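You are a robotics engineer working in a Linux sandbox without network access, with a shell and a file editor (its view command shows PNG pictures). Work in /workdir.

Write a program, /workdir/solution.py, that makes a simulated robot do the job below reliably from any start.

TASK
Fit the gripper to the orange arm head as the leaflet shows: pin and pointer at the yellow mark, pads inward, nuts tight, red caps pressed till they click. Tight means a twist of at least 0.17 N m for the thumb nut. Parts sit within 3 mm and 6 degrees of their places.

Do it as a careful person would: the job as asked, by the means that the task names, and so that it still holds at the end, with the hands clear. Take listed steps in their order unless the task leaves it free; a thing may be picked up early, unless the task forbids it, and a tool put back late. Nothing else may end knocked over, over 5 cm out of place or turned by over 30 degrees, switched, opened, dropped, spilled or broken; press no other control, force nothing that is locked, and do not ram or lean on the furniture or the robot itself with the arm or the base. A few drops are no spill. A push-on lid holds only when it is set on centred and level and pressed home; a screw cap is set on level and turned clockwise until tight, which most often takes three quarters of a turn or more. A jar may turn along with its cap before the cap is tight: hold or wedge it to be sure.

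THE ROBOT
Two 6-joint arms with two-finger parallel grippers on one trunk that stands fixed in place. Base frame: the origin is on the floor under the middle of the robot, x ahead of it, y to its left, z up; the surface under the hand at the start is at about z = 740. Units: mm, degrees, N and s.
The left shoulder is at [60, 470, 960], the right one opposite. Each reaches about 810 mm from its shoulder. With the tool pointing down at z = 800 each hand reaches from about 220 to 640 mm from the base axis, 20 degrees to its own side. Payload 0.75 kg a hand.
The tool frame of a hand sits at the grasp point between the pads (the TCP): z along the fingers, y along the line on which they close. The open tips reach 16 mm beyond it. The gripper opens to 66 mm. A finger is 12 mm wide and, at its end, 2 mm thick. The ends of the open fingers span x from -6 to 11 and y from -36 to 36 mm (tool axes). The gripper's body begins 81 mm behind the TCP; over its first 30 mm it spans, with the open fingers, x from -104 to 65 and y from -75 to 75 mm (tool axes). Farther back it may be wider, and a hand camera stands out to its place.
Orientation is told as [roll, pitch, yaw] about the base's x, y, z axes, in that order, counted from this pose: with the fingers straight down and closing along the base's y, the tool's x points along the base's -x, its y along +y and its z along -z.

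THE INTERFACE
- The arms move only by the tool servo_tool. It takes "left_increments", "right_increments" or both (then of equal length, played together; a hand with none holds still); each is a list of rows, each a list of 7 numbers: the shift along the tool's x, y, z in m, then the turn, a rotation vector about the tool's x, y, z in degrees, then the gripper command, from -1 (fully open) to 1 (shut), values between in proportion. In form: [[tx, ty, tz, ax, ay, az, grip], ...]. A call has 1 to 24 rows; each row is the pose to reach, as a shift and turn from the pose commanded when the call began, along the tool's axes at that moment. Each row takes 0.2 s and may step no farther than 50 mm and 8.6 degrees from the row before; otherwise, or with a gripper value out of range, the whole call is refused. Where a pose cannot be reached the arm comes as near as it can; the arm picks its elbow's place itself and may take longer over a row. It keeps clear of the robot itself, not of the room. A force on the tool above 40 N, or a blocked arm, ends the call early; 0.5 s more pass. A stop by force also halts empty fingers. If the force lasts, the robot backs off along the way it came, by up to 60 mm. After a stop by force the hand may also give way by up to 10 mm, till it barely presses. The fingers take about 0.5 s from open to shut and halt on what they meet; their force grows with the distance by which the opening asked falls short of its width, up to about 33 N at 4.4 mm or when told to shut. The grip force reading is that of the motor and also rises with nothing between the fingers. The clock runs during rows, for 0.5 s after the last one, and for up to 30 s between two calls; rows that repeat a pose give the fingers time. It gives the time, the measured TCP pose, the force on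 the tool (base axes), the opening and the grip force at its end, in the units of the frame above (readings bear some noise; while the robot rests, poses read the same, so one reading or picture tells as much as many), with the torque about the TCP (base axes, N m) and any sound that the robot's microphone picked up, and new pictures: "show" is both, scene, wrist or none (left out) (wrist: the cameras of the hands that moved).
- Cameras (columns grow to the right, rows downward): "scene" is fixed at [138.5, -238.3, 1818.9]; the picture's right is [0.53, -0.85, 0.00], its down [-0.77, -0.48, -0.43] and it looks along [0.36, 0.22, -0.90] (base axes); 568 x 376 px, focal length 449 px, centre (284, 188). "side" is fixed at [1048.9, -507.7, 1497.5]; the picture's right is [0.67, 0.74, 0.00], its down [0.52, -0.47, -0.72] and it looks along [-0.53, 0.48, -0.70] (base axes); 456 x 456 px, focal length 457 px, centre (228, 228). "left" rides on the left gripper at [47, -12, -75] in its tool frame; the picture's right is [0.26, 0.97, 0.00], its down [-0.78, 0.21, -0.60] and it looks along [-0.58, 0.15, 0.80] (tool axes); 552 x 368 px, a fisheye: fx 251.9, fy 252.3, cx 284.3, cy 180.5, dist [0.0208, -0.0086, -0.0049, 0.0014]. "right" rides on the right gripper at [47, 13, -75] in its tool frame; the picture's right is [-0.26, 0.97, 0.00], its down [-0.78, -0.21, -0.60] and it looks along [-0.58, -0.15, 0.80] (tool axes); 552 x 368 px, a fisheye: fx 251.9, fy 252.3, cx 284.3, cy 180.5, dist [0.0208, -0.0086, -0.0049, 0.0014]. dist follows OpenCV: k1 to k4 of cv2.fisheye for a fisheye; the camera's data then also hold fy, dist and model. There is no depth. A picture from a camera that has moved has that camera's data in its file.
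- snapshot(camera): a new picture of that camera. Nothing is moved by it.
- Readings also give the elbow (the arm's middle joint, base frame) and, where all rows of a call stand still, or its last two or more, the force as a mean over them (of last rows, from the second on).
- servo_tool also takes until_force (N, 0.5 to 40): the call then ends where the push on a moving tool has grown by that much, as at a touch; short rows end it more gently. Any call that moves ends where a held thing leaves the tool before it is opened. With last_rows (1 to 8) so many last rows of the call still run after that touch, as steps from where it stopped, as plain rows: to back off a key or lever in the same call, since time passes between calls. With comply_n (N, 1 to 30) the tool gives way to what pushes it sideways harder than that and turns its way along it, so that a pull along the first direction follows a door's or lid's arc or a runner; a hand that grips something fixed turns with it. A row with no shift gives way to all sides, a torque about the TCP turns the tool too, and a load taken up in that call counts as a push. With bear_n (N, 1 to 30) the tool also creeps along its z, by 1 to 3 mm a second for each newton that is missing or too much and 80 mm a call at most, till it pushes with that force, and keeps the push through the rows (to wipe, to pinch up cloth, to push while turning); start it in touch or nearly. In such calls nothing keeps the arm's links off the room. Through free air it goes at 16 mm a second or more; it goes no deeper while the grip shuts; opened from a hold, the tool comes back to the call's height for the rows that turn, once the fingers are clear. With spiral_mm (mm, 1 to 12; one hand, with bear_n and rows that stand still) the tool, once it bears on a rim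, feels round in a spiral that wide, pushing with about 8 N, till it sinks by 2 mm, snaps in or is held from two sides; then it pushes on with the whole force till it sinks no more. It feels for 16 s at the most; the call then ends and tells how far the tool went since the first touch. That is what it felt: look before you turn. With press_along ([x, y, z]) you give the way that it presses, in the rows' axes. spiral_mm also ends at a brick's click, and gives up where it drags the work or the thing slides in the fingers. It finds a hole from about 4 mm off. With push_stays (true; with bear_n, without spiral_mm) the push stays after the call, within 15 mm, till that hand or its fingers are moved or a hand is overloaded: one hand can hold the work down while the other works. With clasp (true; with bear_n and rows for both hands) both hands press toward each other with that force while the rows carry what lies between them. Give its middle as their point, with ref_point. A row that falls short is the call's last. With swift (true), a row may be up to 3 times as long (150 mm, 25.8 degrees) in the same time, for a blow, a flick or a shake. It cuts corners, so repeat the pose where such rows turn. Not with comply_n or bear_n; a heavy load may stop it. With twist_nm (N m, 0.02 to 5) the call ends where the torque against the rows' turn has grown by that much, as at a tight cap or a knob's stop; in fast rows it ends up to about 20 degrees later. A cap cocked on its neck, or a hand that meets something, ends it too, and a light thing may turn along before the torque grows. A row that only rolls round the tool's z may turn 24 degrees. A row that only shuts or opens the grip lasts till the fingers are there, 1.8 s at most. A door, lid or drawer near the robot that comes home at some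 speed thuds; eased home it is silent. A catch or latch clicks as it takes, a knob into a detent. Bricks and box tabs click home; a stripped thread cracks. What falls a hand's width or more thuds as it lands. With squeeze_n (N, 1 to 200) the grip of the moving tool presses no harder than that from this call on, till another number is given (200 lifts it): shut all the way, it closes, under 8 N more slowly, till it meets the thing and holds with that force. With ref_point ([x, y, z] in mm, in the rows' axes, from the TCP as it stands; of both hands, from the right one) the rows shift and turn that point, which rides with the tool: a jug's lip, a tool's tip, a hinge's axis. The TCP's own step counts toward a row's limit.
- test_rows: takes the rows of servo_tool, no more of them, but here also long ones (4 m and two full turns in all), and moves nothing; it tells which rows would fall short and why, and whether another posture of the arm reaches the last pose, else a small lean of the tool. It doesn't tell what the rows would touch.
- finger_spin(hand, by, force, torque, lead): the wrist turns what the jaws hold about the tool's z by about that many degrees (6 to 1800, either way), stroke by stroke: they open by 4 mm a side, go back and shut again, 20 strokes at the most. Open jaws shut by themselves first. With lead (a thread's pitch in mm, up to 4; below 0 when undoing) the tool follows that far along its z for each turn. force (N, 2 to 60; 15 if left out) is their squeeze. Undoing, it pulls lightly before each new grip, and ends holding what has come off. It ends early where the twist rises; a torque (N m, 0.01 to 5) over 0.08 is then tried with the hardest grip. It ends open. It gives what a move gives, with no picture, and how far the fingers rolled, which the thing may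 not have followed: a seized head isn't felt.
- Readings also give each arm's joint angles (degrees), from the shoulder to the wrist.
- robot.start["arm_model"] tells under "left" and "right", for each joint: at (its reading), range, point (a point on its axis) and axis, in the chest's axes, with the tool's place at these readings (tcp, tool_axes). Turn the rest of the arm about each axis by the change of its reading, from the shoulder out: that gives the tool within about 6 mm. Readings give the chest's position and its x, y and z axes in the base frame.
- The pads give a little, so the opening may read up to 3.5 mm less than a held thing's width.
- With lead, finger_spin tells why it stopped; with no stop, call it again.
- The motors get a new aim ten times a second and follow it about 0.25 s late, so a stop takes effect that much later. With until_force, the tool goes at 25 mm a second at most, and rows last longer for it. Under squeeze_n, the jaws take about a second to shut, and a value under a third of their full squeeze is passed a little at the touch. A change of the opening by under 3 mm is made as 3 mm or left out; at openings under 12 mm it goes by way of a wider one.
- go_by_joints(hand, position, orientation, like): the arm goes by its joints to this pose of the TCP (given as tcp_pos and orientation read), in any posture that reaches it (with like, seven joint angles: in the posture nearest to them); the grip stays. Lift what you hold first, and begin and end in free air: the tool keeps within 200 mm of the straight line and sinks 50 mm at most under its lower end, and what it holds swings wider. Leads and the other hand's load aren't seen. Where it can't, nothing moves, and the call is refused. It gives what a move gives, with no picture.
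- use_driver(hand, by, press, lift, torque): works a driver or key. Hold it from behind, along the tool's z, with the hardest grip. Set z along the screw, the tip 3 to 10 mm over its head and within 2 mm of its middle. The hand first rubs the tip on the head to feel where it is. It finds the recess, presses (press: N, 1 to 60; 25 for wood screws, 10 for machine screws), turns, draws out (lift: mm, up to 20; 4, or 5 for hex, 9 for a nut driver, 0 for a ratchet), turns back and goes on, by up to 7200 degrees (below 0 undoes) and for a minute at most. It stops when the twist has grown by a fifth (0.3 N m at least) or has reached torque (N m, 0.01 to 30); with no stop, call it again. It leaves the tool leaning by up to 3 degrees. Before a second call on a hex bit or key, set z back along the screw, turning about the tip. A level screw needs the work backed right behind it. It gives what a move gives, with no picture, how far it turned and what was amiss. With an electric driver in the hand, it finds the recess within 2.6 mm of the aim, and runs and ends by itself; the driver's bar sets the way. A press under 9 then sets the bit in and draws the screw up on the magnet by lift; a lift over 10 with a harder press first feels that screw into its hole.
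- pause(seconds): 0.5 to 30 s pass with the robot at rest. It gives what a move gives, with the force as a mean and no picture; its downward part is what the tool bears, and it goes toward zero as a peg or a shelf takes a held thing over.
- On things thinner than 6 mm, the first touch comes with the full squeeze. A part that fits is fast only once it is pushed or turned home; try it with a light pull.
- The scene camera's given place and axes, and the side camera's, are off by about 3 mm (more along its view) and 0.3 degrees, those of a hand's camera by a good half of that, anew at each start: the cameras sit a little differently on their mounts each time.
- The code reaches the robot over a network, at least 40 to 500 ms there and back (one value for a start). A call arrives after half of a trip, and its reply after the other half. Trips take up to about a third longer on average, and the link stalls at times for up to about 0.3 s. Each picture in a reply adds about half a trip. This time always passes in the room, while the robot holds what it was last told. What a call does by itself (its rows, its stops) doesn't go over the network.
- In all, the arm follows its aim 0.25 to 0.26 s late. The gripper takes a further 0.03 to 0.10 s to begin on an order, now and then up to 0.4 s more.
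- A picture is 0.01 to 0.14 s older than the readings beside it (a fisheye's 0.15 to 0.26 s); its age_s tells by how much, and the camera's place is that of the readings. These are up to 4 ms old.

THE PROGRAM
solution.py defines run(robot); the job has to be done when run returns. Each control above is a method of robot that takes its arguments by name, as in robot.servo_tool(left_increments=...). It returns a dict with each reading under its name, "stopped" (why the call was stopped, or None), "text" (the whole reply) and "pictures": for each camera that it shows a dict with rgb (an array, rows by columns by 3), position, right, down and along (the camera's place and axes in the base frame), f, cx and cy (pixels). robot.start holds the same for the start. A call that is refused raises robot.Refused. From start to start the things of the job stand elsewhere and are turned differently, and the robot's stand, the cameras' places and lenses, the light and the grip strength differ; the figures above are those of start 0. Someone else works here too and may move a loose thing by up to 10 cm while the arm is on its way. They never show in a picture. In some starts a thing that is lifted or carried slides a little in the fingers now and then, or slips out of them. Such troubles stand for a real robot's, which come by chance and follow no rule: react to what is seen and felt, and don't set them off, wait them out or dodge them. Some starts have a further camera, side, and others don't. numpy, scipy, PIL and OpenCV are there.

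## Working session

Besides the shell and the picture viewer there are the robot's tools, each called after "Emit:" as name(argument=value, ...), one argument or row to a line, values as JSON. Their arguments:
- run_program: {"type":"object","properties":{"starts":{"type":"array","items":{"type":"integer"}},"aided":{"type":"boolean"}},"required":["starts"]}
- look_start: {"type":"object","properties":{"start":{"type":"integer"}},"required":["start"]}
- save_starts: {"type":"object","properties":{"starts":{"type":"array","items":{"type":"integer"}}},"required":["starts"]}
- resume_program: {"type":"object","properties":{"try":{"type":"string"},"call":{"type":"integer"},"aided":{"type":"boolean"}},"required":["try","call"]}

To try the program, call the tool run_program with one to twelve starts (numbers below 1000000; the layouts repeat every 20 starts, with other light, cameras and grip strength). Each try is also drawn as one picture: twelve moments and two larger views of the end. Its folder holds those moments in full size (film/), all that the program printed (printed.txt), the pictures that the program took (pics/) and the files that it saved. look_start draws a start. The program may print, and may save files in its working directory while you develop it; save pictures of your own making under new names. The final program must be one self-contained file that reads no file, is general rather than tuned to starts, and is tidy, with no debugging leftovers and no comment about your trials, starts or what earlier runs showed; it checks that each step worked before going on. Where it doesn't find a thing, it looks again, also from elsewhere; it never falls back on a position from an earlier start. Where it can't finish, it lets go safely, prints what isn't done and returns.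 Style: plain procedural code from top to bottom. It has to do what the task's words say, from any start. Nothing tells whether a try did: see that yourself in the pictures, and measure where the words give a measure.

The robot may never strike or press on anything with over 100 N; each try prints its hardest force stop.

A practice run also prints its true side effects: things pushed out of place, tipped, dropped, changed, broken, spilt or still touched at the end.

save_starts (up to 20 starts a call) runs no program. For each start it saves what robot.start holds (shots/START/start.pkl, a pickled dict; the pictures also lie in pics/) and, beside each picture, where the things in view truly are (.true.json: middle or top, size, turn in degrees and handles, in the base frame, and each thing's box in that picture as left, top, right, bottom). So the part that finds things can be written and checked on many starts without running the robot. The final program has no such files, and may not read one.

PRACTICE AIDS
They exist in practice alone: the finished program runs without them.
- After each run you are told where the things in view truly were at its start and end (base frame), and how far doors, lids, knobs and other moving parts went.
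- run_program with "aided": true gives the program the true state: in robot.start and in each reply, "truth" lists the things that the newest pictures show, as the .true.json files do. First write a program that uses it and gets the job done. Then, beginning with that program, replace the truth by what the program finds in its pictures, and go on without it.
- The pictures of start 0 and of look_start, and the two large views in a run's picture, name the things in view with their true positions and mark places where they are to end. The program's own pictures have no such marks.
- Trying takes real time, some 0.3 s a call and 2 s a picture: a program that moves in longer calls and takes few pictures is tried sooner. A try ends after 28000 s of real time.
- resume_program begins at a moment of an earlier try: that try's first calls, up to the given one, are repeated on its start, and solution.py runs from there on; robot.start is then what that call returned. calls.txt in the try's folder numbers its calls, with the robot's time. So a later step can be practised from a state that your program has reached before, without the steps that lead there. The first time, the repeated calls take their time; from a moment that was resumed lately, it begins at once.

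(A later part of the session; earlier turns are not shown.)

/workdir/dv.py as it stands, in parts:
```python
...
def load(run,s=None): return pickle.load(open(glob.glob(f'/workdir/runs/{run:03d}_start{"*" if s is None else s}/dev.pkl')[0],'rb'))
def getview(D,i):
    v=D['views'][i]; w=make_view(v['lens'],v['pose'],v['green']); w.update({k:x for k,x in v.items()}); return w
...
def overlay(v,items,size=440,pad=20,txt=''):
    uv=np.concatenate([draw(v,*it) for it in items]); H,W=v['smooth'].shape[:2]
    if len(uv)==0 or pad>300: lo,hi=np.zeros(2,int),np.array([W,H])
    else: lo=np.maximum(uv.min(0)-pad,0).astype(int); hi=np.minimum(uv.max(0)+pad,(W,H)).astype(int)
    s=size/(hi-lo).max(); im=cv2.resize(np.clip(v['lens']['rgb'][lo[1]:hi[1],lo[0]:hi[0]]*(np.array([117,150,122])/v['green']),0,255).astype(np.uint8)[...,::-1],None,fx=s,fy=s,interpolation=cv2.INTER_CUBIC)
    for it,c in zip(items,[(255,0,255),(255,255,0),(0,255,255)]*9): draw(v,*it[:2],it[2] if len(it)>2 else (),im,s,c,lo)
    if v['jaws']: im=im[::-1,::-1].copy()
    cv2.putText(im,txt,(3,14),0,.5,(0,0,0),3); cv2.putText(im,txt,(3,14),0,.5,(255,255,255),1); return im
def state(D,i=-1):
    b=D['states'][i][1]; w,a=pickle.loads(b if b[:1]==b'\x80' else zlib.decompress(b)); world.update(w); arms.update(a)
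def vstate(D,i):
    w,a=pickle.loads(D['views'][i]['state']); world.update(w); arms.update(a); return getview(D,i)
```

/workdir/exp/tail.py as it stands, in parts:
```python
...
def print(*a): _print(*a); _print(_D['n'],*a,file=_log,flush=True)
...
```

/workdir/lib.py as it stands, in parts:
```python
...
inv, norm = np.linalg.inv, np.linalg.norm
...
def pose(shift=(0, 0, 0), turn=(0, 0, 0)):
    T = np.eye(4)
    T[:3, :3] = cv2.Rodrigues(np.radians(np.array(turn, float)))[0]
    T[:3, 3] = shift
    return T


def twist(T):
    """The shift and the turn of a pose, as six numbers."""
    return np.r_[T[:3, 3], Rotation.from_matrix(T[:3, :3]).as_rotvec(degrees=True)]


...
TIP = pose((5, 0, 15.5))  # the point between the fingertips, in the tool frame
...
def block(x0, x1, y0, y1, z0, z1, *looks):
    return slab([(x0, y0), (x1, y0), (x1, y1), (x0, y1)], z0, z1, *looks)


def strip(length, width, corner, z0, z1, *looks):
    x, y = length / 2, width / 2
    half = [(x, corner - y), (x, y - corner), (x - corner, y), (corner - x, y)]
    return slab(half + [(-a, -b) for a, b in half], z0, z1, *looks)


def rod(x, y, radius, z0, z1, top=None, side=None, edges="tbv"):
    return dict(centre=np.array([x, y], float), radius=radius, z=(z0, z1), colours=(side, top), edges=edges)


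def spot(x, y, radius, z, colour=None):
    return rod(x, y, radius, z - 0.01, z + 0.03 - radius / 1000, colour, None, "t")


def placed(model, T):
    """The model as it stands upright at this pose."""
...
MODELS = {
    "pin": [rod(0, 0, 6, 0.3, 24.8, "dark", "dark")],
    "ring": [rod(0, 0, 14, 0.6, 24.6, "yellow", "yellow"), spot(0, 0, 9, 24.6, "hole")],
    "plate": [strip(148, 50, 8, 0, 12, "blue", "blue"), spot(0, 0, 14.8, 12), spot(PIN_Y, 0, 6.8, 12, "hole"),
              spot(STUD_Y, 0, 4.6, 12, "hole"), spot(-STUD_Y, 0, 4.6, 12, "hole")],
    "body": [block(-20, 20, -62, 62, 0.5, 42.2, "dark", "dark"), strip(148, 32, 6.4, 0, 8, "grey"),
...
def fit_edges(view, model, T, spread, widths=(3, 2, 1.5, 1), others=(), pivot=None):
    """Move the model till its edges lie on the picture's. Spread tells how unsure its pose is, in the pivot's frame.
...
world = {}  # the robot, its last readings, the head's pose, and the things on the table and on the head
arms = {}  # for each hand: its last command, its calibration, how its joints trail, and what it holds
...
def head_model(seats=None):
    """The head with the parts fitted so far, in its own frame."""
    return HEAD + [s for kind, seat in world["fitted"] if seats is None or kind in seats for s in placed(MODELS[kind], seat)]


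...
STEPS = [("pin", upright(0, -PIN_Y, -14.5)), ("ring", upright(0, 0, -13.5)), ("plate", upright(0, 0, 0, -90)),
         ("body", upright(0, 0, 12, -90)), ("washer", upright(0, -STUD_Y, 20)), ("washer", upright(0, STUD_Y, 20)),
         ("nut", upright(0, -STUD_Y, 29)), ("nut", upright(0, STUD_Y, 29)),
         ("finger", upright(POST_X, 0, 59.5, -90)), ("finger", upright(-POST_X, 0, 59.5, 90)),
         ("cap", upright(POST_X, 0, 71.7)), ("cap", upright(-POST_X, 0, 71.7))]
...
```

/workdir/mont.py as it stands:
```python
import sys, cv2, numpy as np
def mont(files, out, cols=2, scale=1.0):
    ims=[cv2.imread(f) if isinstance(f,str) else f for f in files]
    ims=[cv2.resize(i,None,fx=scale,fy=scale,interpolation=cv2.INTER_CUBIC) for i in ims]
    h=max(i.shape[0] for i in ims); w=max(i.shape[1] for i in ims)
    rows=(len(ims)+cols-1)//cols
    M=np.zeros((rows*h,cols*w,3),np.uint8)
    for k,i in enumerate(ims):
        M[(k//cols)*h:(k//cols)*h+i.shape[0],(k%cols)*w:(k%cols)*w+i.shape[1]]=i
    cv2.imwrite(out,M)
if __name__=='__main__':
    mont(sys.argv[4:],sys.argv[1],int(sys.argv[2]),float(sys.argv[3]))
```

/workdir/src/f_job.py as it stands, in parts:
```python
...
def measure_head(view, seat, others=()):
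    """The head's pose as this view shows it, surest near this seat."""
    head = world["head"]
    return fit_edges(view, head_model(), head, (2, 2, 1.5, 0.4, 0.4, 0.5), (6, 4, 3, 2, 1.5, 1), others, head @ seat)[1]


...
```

```bash
cut -c1-200 /workdir/runs/019_start0/log.txt
```

```text
 411 note_parts v0 fi0.67(309,-61)
 411 choose ==== finger <309.6 -61.8 739.7 y42.7 t0.0> right lean50 cost5.6  t809
 414 part v1 0.78 [-4.6  0.4 -1.   0.   0.   0.5]
 422 load v2 f0.76 (tight 0.76 wide 0.78) [-0.8 -0.6  0.7  0.1 -0.   0.3] w23.0 t0.2 TRUE 316 -68 796 y42 t0
 429 load v3 f0.76 (tight 0.76 wide 0.77) [ 0.1 -0.2  0.3  0.  -0.   0.3] w23.0 t0.1 TRUE 523 19 956 y-92 t0
 429 measure_head f0.78 [-0.3  0.4  0.4 -0.3  0.6  0.8]
 433 lower 18.0 -> 19.8 xy[0.7 0.3]
 434 bear 5 N t1.9 [  0.7   1.  -15.9   0.1  -0.3   0.2] F[1.7 0.9 1.5]TRUE 524 21 933 y-90 t0
 435 bear 12 N t17.7 [ 1.   1.  -5.7  0.5 -1.5 -1.3] F[ 0.2 -4.3  5.9]the right : [0.2, 0.6, -0.4]TRUE 525 21 928 y-91 t1
 436 load v4 f0.77 (tight 0.77 wide 0.86) [ 0.1 -0.1 -1.2  0.3  0.1 -0.2] w22.9 t1.3 TRUE 525 21 928 y-91 t1
 436 measure_head f0.66 [-0.8  1.7  0.9  0.   0.9  0.5]
 439 measure_head f0.65 [-0.3 -0.3 -0.9  0.   0.4  0.5]
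 439 locate v5 0.91 [-0.3  0.  -0.1 -0.1 -0.1 -3.2]TRUE 525 21 928 y-94 t0
 442 note_parts v6 fi0.79(653,-344)
 442 choose ==== finger <653.3 -344.6 739.7 y175.6 t0.0> right lean16 cost5.5 RELAY<330.0 -80.0 740.0 y150.0 t0.0> t880
 447 part v7 0.80 [-0.1 -0.3 -0.4 -0.  -0.   0.7]
 455 load v8 f0.65 (tight 0.65 wide 0.74) [ 0.3 -0.6  0.3  0.1  0.   0.1] w11.9 t0.2 TRUE 656 -336 794 y176 t1
 458 load v9 f0.73 (tight 0.73 wide 0.80) [-0.   0.   0.3  0.1  0.   0.1] w11.9 t0.2 TRUE 335 -67 788 y150 t1
 461 lower 2.0 -> 3.2 xy[-1.2 -0.8]
 462 bear 4 N t1.9 [ 0.4  0.5 -2.8 -0.  -0.2  0.1] F[-1.2 -2.8  7.9]TRUE 340 -69 768 y150 t1
 469 note_parts v10 fi0.80(333,-77)
 469 choose ==== finger <333.1 -77.7 739.6 y150.8 t0.0> left lean31 cost1.6  t929
 472 part v11 0.91 [-0.9  0.5 -1.1 -0.   0.  -0.6]
 482 load v12 f0.87 (tight 0.87 wide 0.88) [-0.3 -0.   0.9 -0.2 -0.   0.2] w12.1 t0.5 TRUE 338 -69 795 y150 t0
 489 load v13 f0.88 (tight 0.88 wide 0.87) [ 0.2 -0.2 -0.2 -0.1 -0.  -0. ] w11.9 t0.6 TRUE 457 20 958 y90 t1
 489 measure_head f0.69 [ 0.2 -0.1  0.6 -0.4  0.6  0.1]
 494 lower 18.0 -> 12.0 xy[1.6 2.3]
 495 bear 5 N t1.9 [  0.4  -0.6 -12.2  -0.4   0.    0.5] F[1.9 0.4 2.5]TRUE 456 21 928 y91 t1
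 496 load v14 f0.87 (tight 0.87 wide 0.86) [ 0.1 -0.  -0.2  0.  -0.  -0.1] w11.9 t1.0 TRUE 456 21 928 y91 t1
 496 measure_head f0.66 [ 0.4 -0.4 -0.8  0.4 -0.   0.3]
 499 measure_head f0.71 [ 0.6 -0.1  0.3 -0.   0.4  0.1]
 499 locate v15 0.79 [-0.   0.3  0.1 -0.5 -0.   0.5]TRUE 455 21 927 y91 t0
 504 note_parts v16 ca0.69(457,-389) ca0.66(565,-277)
 504 choose ==== cap <565.2 -277.7 740.0 y0.0 t0.0> right lean31 cost27.5 RELAY<440.8 -25.6 839.7 y0.0 t0.0> t993
 509 part v17 0.68 [ 0.2  0.4 -0.   0.   0.   0. ]
 516 load v18 f0.85 (tight 0.62 wide 0.85) [-0.4 -1.   4.9 -0.1  7.8  0. ] w16.7 t8.0 TRUE 567 -277 775 y131 t1
 519 load v19 f0.75 (tight 0.75 wide 0.76) [ 0.3 -0.1 -0.2 -0.  -0.   0. ] w16.7 t0.3 TRUE 440 -25 872 y-138 t7
 521 lower 2.0 -> 1.5 xy[-1.  -0.2]
 522 bear 4 N t1.9 [ 1.3  1.5 -2.6  0.4 -0.3  0. ] F[-1.2 -0.4  6.9]TRUE 441 -24 849 y-138 t5
 525 measure_head f0.72 [-0.6 -1.3  0.4 -0.3  0.2 -0.3]
 525 locate v20 0.68 [-3.   0.8 -0.1  0.  -0.   0. ]TRUE 441 -24 848 y-138 t0
 525 choose ==== cap <438.7 -27.7 839.7 y-0.2 t0.0> left lean72 cost20.6  t1032
 530 measure_head f0.69 [ 0.3  0.5 -0.7 -0.1 -0.7  0. ]
 530 locate v21 0.81 [ 1.1  0.7  0.   0.   0.  -0. ]TRUE 441 -24 848 y-138 t0
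 537 load v22 f0.82 (tight 0.82 wide 0.82) [-0.1  0.3  0.3  0.  -0.  -0. ] w16.9 t0.9 TRUE 442 -25 870 y-137 t0
 542 load v23 f0.86 (tight 0.86 wide 0.89) [ 0.1  0.1 -0.   0.  -0.  -0.1] w16.9 t0.6 TRUE 536 20 938 y103 t1
 542 measure_head f0.73 [-0.9  0.   0.5 -0.1  0.1 -0.1]
 547 lower 6.5 -> 9.1 xy[0.4 0.9]
 548 bear 5 N t1.9 [ 0.5 -0.2 -0.  -0.4 -0.4 -0. ] F[0.1 0.4 4.5]TRUE 536 20 929 y103 t1
 549   [st] stopped in row 6 (left hand): it sank and bears again, or is held from two sides; the commanded pose is now th
 549   [heard] snap
 549 bear 12 N t6.3 [-3.   1.3 -8.6 -1.4 -0.   1.2] F[-2.   0.4 -1.2]the left : [-3.3, 1.5, -8.7] | heard: snapTRUE 533 21 921 y105 t2
 550 bear 14 N t2.0 [ 2.1 -1.  -0.7 -1.9 -0.5  0. ] F[-2.1  3.6 10.3]TRUE 535 20 920 y105 t2
 551 bear 21 N t1.9 [ 2.3 -0.6 -0.8 -1.6 -0.2  0.3] F[-9.4  8.2 18.3]TRUE 536 20 920 y106 t2
 552 bear 28 N t1.8 [ 0.7 -0.7 -0.2 -1.3 -0.6 -0.3] F[-16.3  14.4  26.2]TRUE 537 19 920 y106 t2
 559 load v24 f0.79 (tight 0.53 wide 0.79) [-2.3  0.2  1.5 -0.5 -0.8  1.5] w16.9 t0.6 TRUE 530 18 926 y104 t3
 559 measure_head f0.45 [-1.4  1.   0.4 -0.2  1.1  0.9]
 561   [heard] pop
 564 load v25 f0.66 (tight 0.66 wide 0.74) [ 0.6 -0.2 -0.2 -0.   0.   0. ] w17.1 t1.5 TRUE 535 26 936 y105 t3
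 564 measure_head f0.73 [-0.8 -0.7 -0.9 -0.2  0.2 -0.7]
 567 lower 6.5 -> 10.9 xy[-0.  -0.4]
 568 bear 5 N t1.9 [ 1.2 -0.4 -0.1 -1.  -1.2 -0.1] F[0.8 0.3 4.8]TRUE 536 21 930 y105 t5
 569   [st] stopped in row 6 (left hand): it sank and bears again, or is held from two sides; the commanded pose is now th
 569   [heard] snap
 569 bear 12 N t7.5 [-2.5 -1.9 -9.6 -1.4  0.  -0.5] F[ 1.1 -0.7  1.8]the left : [-2.3, -1.5, -9.7] | heard: snapTRUE 534 19 921 y105 t1
 570 bear 14 N t2.0 [ 2.2 -0.1 -1.1 -1.6 -0.3  0. ] F[-6.4  7.4  9.6]TRUE 536 19 920 y106 t1
 571 bear 21 N t1.9 [ 1.3 -0.5 -0.2 -1.6 -0.6 -0.2] F[-9.6 10.  18.2]TRUE 537 19 920 y106 t2
 572 bear 28 N t1.9 [ 0.5 -0.6 -0.7 -1.4 -0.9 -0.4] F[-9.5 11.9 24.4]TRUE 537 19 920 y106 t2
 579 load v26 f0.89 (tight 0.70 wide 0.89) [-1.  -0.1 -2.3 -0.6 -0.7  1.8] w17.3 t1.0 TRUE 531 20 924 y107 t2
 579 measure_head f0.51 [-1.4  2.4  0.3 -0.2  0.7  0.9]
 581   [heard] pop
 584 load v27 f0.83 (tight 0.83 wide 0.88) [ 0.9  0.1  0.5 -0.  -0.   0. ] w17.1 t0.8 TRUE 534 23 934 y109 t1
 584 measure_head f0.65 [-1.  -0.2  0.4  0.2 -0.1 -0.2]
 589 lower 6.5 -> 1.6 xy[ 0.6 -2.1]
 590 bear 5 N t1.8 [ 0.3 -0.6 -0.3 -0.8 -0.1 -0.1] F[-7.1  2.9  5.9]TRUE 533 20 922 y109 t1
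 591   [heard] snap
 591 bear 14 N t1.9 [ 3.4  0.1 -2.2 -1.3 -0.5  0.3] F[-5.6  3.9 10.8]heard: snapTRUE 536 20 920 y109 t2
 592 bear 21 N t1.9 [ 0.8 -0.8 -0.6 -1.5 -0.6 -0.2] F[-5.   5.4 18.9]TRUE 537 20 920 y109 t3
 593 bear 28 N t1.9 [ 0.5 -0.9 -1.1 -1.3 -0.5 -0.2] F[-14.9  10.3  25.8]TRUE 537 19 920 y109 t3
594 Traceback (most recent call last):
  File "solution.py", line 1486, in _guard
    try: f(robot)
         ~^^^^^^^
  File "solution.py", line 1538, in _main
    _state(); bring(kind,seat); world['fitted'].append((kind,seat))
              ~~~~~^^^^^^^^^^^
  File "solution.py", line 1379, in bring
    place = insert(hand, inv(world["head"]) @ place)
  File "solution.py", line 1297, in insert
    raise Trouble(f"the {kind} does not go into its seat")
<run_path>.Trouble: the cap does not go into its seat

594 calls 594 views 28 cpu 35 time 1157.0 settle [2.17 1.34]
```

```bash
cd /workdir; cat > o1.py <<'EOF'
from dv import *
D=load(int(sys.argv[1]),sys.argv[2]); state(D); ims=[]
for a in sys.argv[3:]:
    i=int(a.rstrip('hw')); v=vstate(D,i); hand=v['cam']; L=arms[hand]['load']; items=[]
    if L:
        T=fit_edges(v,MODELS[L['kind']],v['tool']@L['pose'],(1,1,1,.2,.2,.3),(4,3,2,1.5,1,1),pivot=v['tool']@TIP)[1]; items.append((MODELS[L['kind']],T))
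    if 'h' in a:
        seat=STEPS[len(world['fitted'])][1]; o=placed(MODELS[L['kind']],T) if L else []
        items.append((head_model(),measure_head(v,seat,o),o))
    ims.append(overlay(v,items or [(MODELS['cap'],np.eye(4))],460,999 if 'w' in a else 22,'v%d'%i))
ims=[cv2.copyMakeBorder(im,0,460-im.shape[0],0,460-im.shape[1],0) for im in ims]; ims+=[ims[0]*0]*(-len(ims)%3)
cv2.imwrite('view/a.png',np.vstack([np.hstack(ims[i:i+3]) for i in range(0,len(ims),3)]))
EOF
python o1.py 19 0 18 22 23h 8 4h 13h
```

```text
(no output)
```

View /workdir/view/a.png

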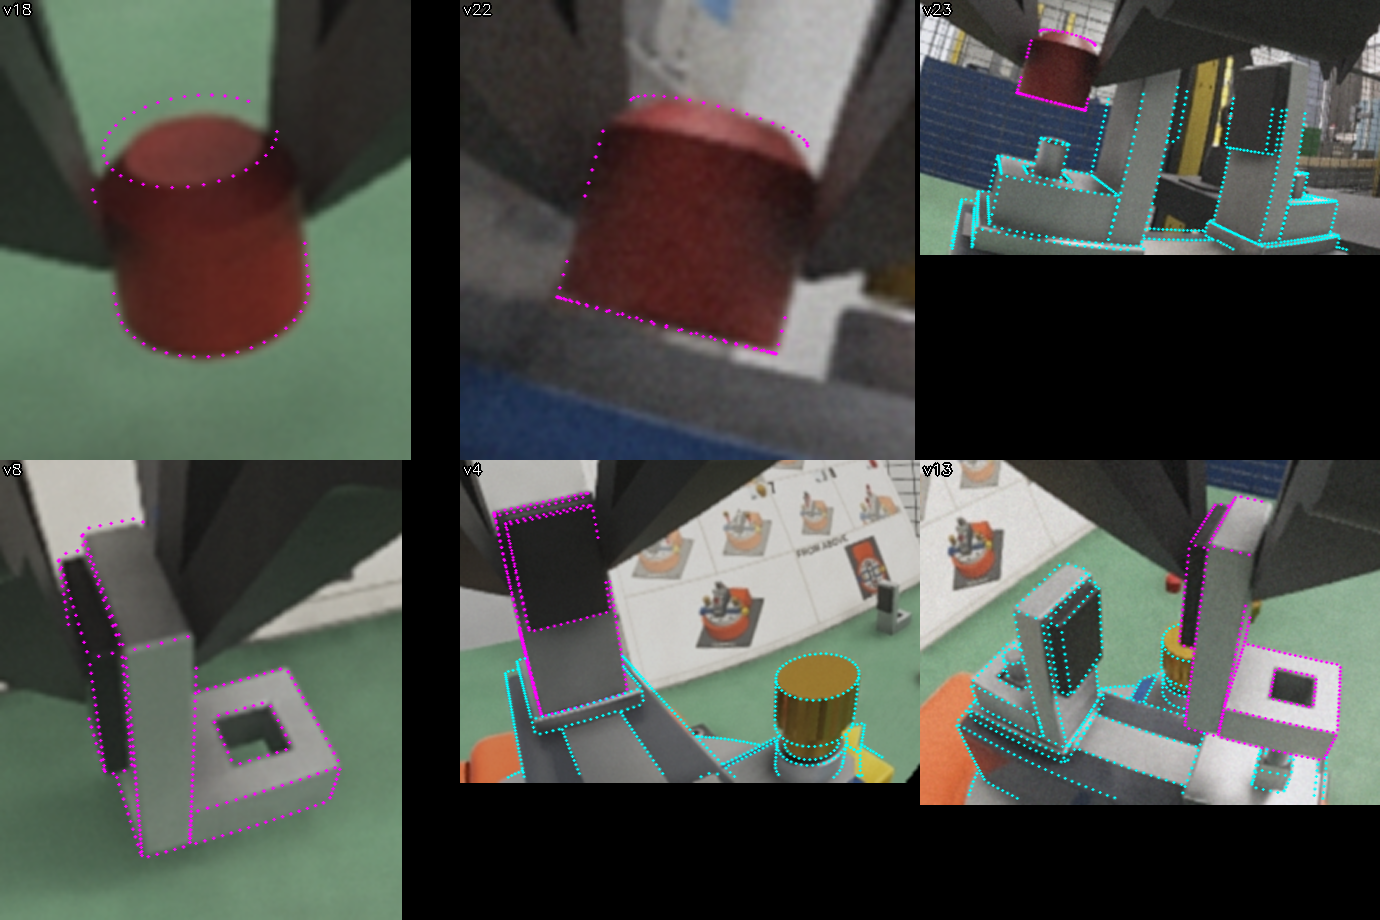

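```bash
cd /workdir; cat > m1.py <<'EOF'
from dv import *
def kind_of(m):
    for k,M in MODELS.items():
        if len(m)==len(M) and abs(m[0]['radius']-M[0]['radius'])<1 and abs(m[0]['z'][1]-M[0]['z'][1])<1: return k
    return 'body' if len(m)==12 else None
data={k:[] for k in MODELS}
for run,s in ((9,0),(12,0),(13,0),(14,0),(16,0)):
    D=load(run,s); prior=None; lastk=None; lastv=-9
    for name,vid,a,k,r in D['fits']:
        if 'pivot' in k:
            kind=kind_of(a[0]); v=getview(D,vid)
            if kind!=lastk or vid>lastv+1: prior=inv(v['tool'])@a[1]
            if kind!=lastk or vid>lastv+1 or len(data[kind])<6: data[kind].append((v,v['tool']@pose((0,-.8,0))@prior))
            lastk,lastv=kind,vid
D=load(19,0)
for i in (2,3,8,9,12,13,18,22,23):
    v=vstate(D,i); L=arms[v['cam']]['load']; data[L['kind']].append((v,v['tool']@L['pose']))
print({k:len(v) for k,v in data.items()})
B={'cap':(lambda r,zs,rt,zt,z0:[rod(0,0,r,z0,zs,'red','red','bv'),rod(0,0,rt,zs,zt,'red','red','t')],[9,14.7,6.5,17,0]),
'pin':(lambda r,z0,z1:[rod(0,0,r,z0,z1,'dark','dark')],[6,.3,24.8]),
'ring':(lambda r,z0,z1,ri:[rod(0,0,r,z0,z1,'yellow','yellow'),spot(0,0,ri,z1)],[14,.6,24.6,9]),
'washer':(lambda r,z1,ri:[rod(0,0,r,0,z1,'grey'),spot(0,0,ri,z1)],[11,9,4.5]),
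'nut':(lambda r,z0,z1,rn:[rod(0,0,r,z0,z1,'gold','yellow'),rod(0,0,rn,0,z0,None,None,'bv')],[12,8.2,24,8.6]),
'plate':(lambda l,w,c,h,r0,r1,r2:[strip(l,w,c,0,h),spot(0,0,r0,h),spot(35,0,r1,h),spot(60,0,r2,h),spot(-60,0,r2,h)],[148,50,8,12,14.8,6.8,4.6]),
'finger':(lambda w,yi,yo,hb,yb,H,pw,py,p0,p1,q:[block(-w,w,yi,yo,0,hb),block(-w,w,yb,yi,0,H),block(-pw,pw,py,yb,p0,p1),block(-q,q,-q,q,hb,hb+.03,None,None,'t')],[12,-15.3,12,12.2,-24,55,10,-28,27,53,5.5]),
}
def ev(m,kind): return [fit_edges(v,m,T,(1,1,1,.2,.2,.3),(4,3,2,1.5,1,1),pivot=v['tool']@TIP)[0] for v,T in data[kind]]
for kind in sys.argv[1:]:
    f,x=B[kind]; x=np.array(x,float); e=ev(f(*x),kind); best=np.mean(e); print(kind,np.round(e,2))
    for step in (.5,.25,.25):
        for i in range(len(x)):
            for sg in (1,-1):
                while True:
                    y=x.copy(); y[i]+=sg*step; c=np.mean(ev(f(*y),kind))
                    if c>best+.004: best,x=c,y
                    else: break
    print('  ->',x,np.round(ev(f(*x),kind),2))
EOF
time (python m1.py cap pin ring washer nut > m1a.txt & python m1.py plate finger > m1b.txt; wait); cat m1a.txt m1b.txt
```

```text
{'pin': 4, 'ring': 5, 'plate': 6, 'body': 4, 'washer': 5, 'nut': 2, 'finger': 11, 'cap': 5}
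cap [0.66 0.62 0.75 0.87 0.79]
  -> [ 8.75 14.45  6.   16.75  0.  ] [0.99 0.99 0.99 0.88 0.8 ]
pin [0.6  0.8  0.76 0.7 ]
  -> [ 6.   1.3 24.3] [0.85 0.8  0.83 0.84]
ring [0.85 0.9  0.6  0.72 0.7 ]
  -> [14.25  1.6  24.6   9.  ] [0.9  0.91 0.84 0.84 0.85]
washer [0.6  0.61 0.61 0.65 0.67]
  -> [10.25  9.25  4.5 ] [0.84 0.81 0.71 0.79 0.73]
nut [0.75 0.73]
  -> [12.   10.45 24.5   8.6 ] [0.83 0.88]
{'pin': 4, 'ring': 5, 'plate': 6, 'body': 4, 'washer': 5, 'nut': 2, 'finger': 11, 'cap': 5}
plate [0.87 0.88 0.86 0.88 0.87 0.75]
  -> [147.25  50.     8.    12.    15.3    7.55   5.35] [0.92 0.97 0.98 0.98 0.97 0.77]
finger [0.73 0.74 0.69 0.89 0.89 0.76 0.76 0.65 0.73 0.87 0.88]
  -> [ 12.   -15.3   12.    11.95 -24.    54.5   10.   -28.    27.    53.     5.5 ] [0.78 0.76 0.72 0.86 0.87 0.79 0.79 0.67 0.76 0.86 0.86]
real	0m19.549s
user	0m24.859s
sys	0m1.384s
```

```bash
cd /workdir; cat >> m1.py <<'EOF'
if len(sys.argv)==1:
    X={'pin':[6,1.3,24.3],'ring':[14.25,1.6,24.6,9],'washer':[10.25,9.25,4.5],'nut':[12,10.45,24.5,8.6],'plate':[147.25,50,8,12,15.3,7.55,5.35],'finger':B['finger'][1]}
    ims=[]
    for k,i in (('pin',0),('ring',2),('washer',0),('washer',3),('nut',0),('plate',0),('body',0),('body',3),('finger',2)):
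        m=B[k][0](*X[k]) if k in X else MODELS[k]; v,T=data[k][i]; T2=fit_edges(v,m,T,(1,1,1,.2,.2,.3),(4,3,2,1.5,1,1),pivot=v['tool']@TIP)[1]
        ims.append(overlay(v,[(m,T2)],460,12,k+str(twist(inv(v['tool']@TIP)@T2@inv(T)@v['tool']@TIP)[:3].round(1))))
    ims=[cv2.copyMakeBorder(im,0,460-im.shape[0],0,460-im.shape[1],0) for im in ims]
    cv2.imwrite('view/a.png',np.vstack([np.hstack(ims[i:i+3]) for i in range(0,len(ims),3)]))
EOF
python m1.py
```

```text
{'pin': 4, 'ring': 5, 'plate': 6, 'body': 4, 'washer': 5, 'nut': 2, 'finger': 11, 'cap': 5}
```

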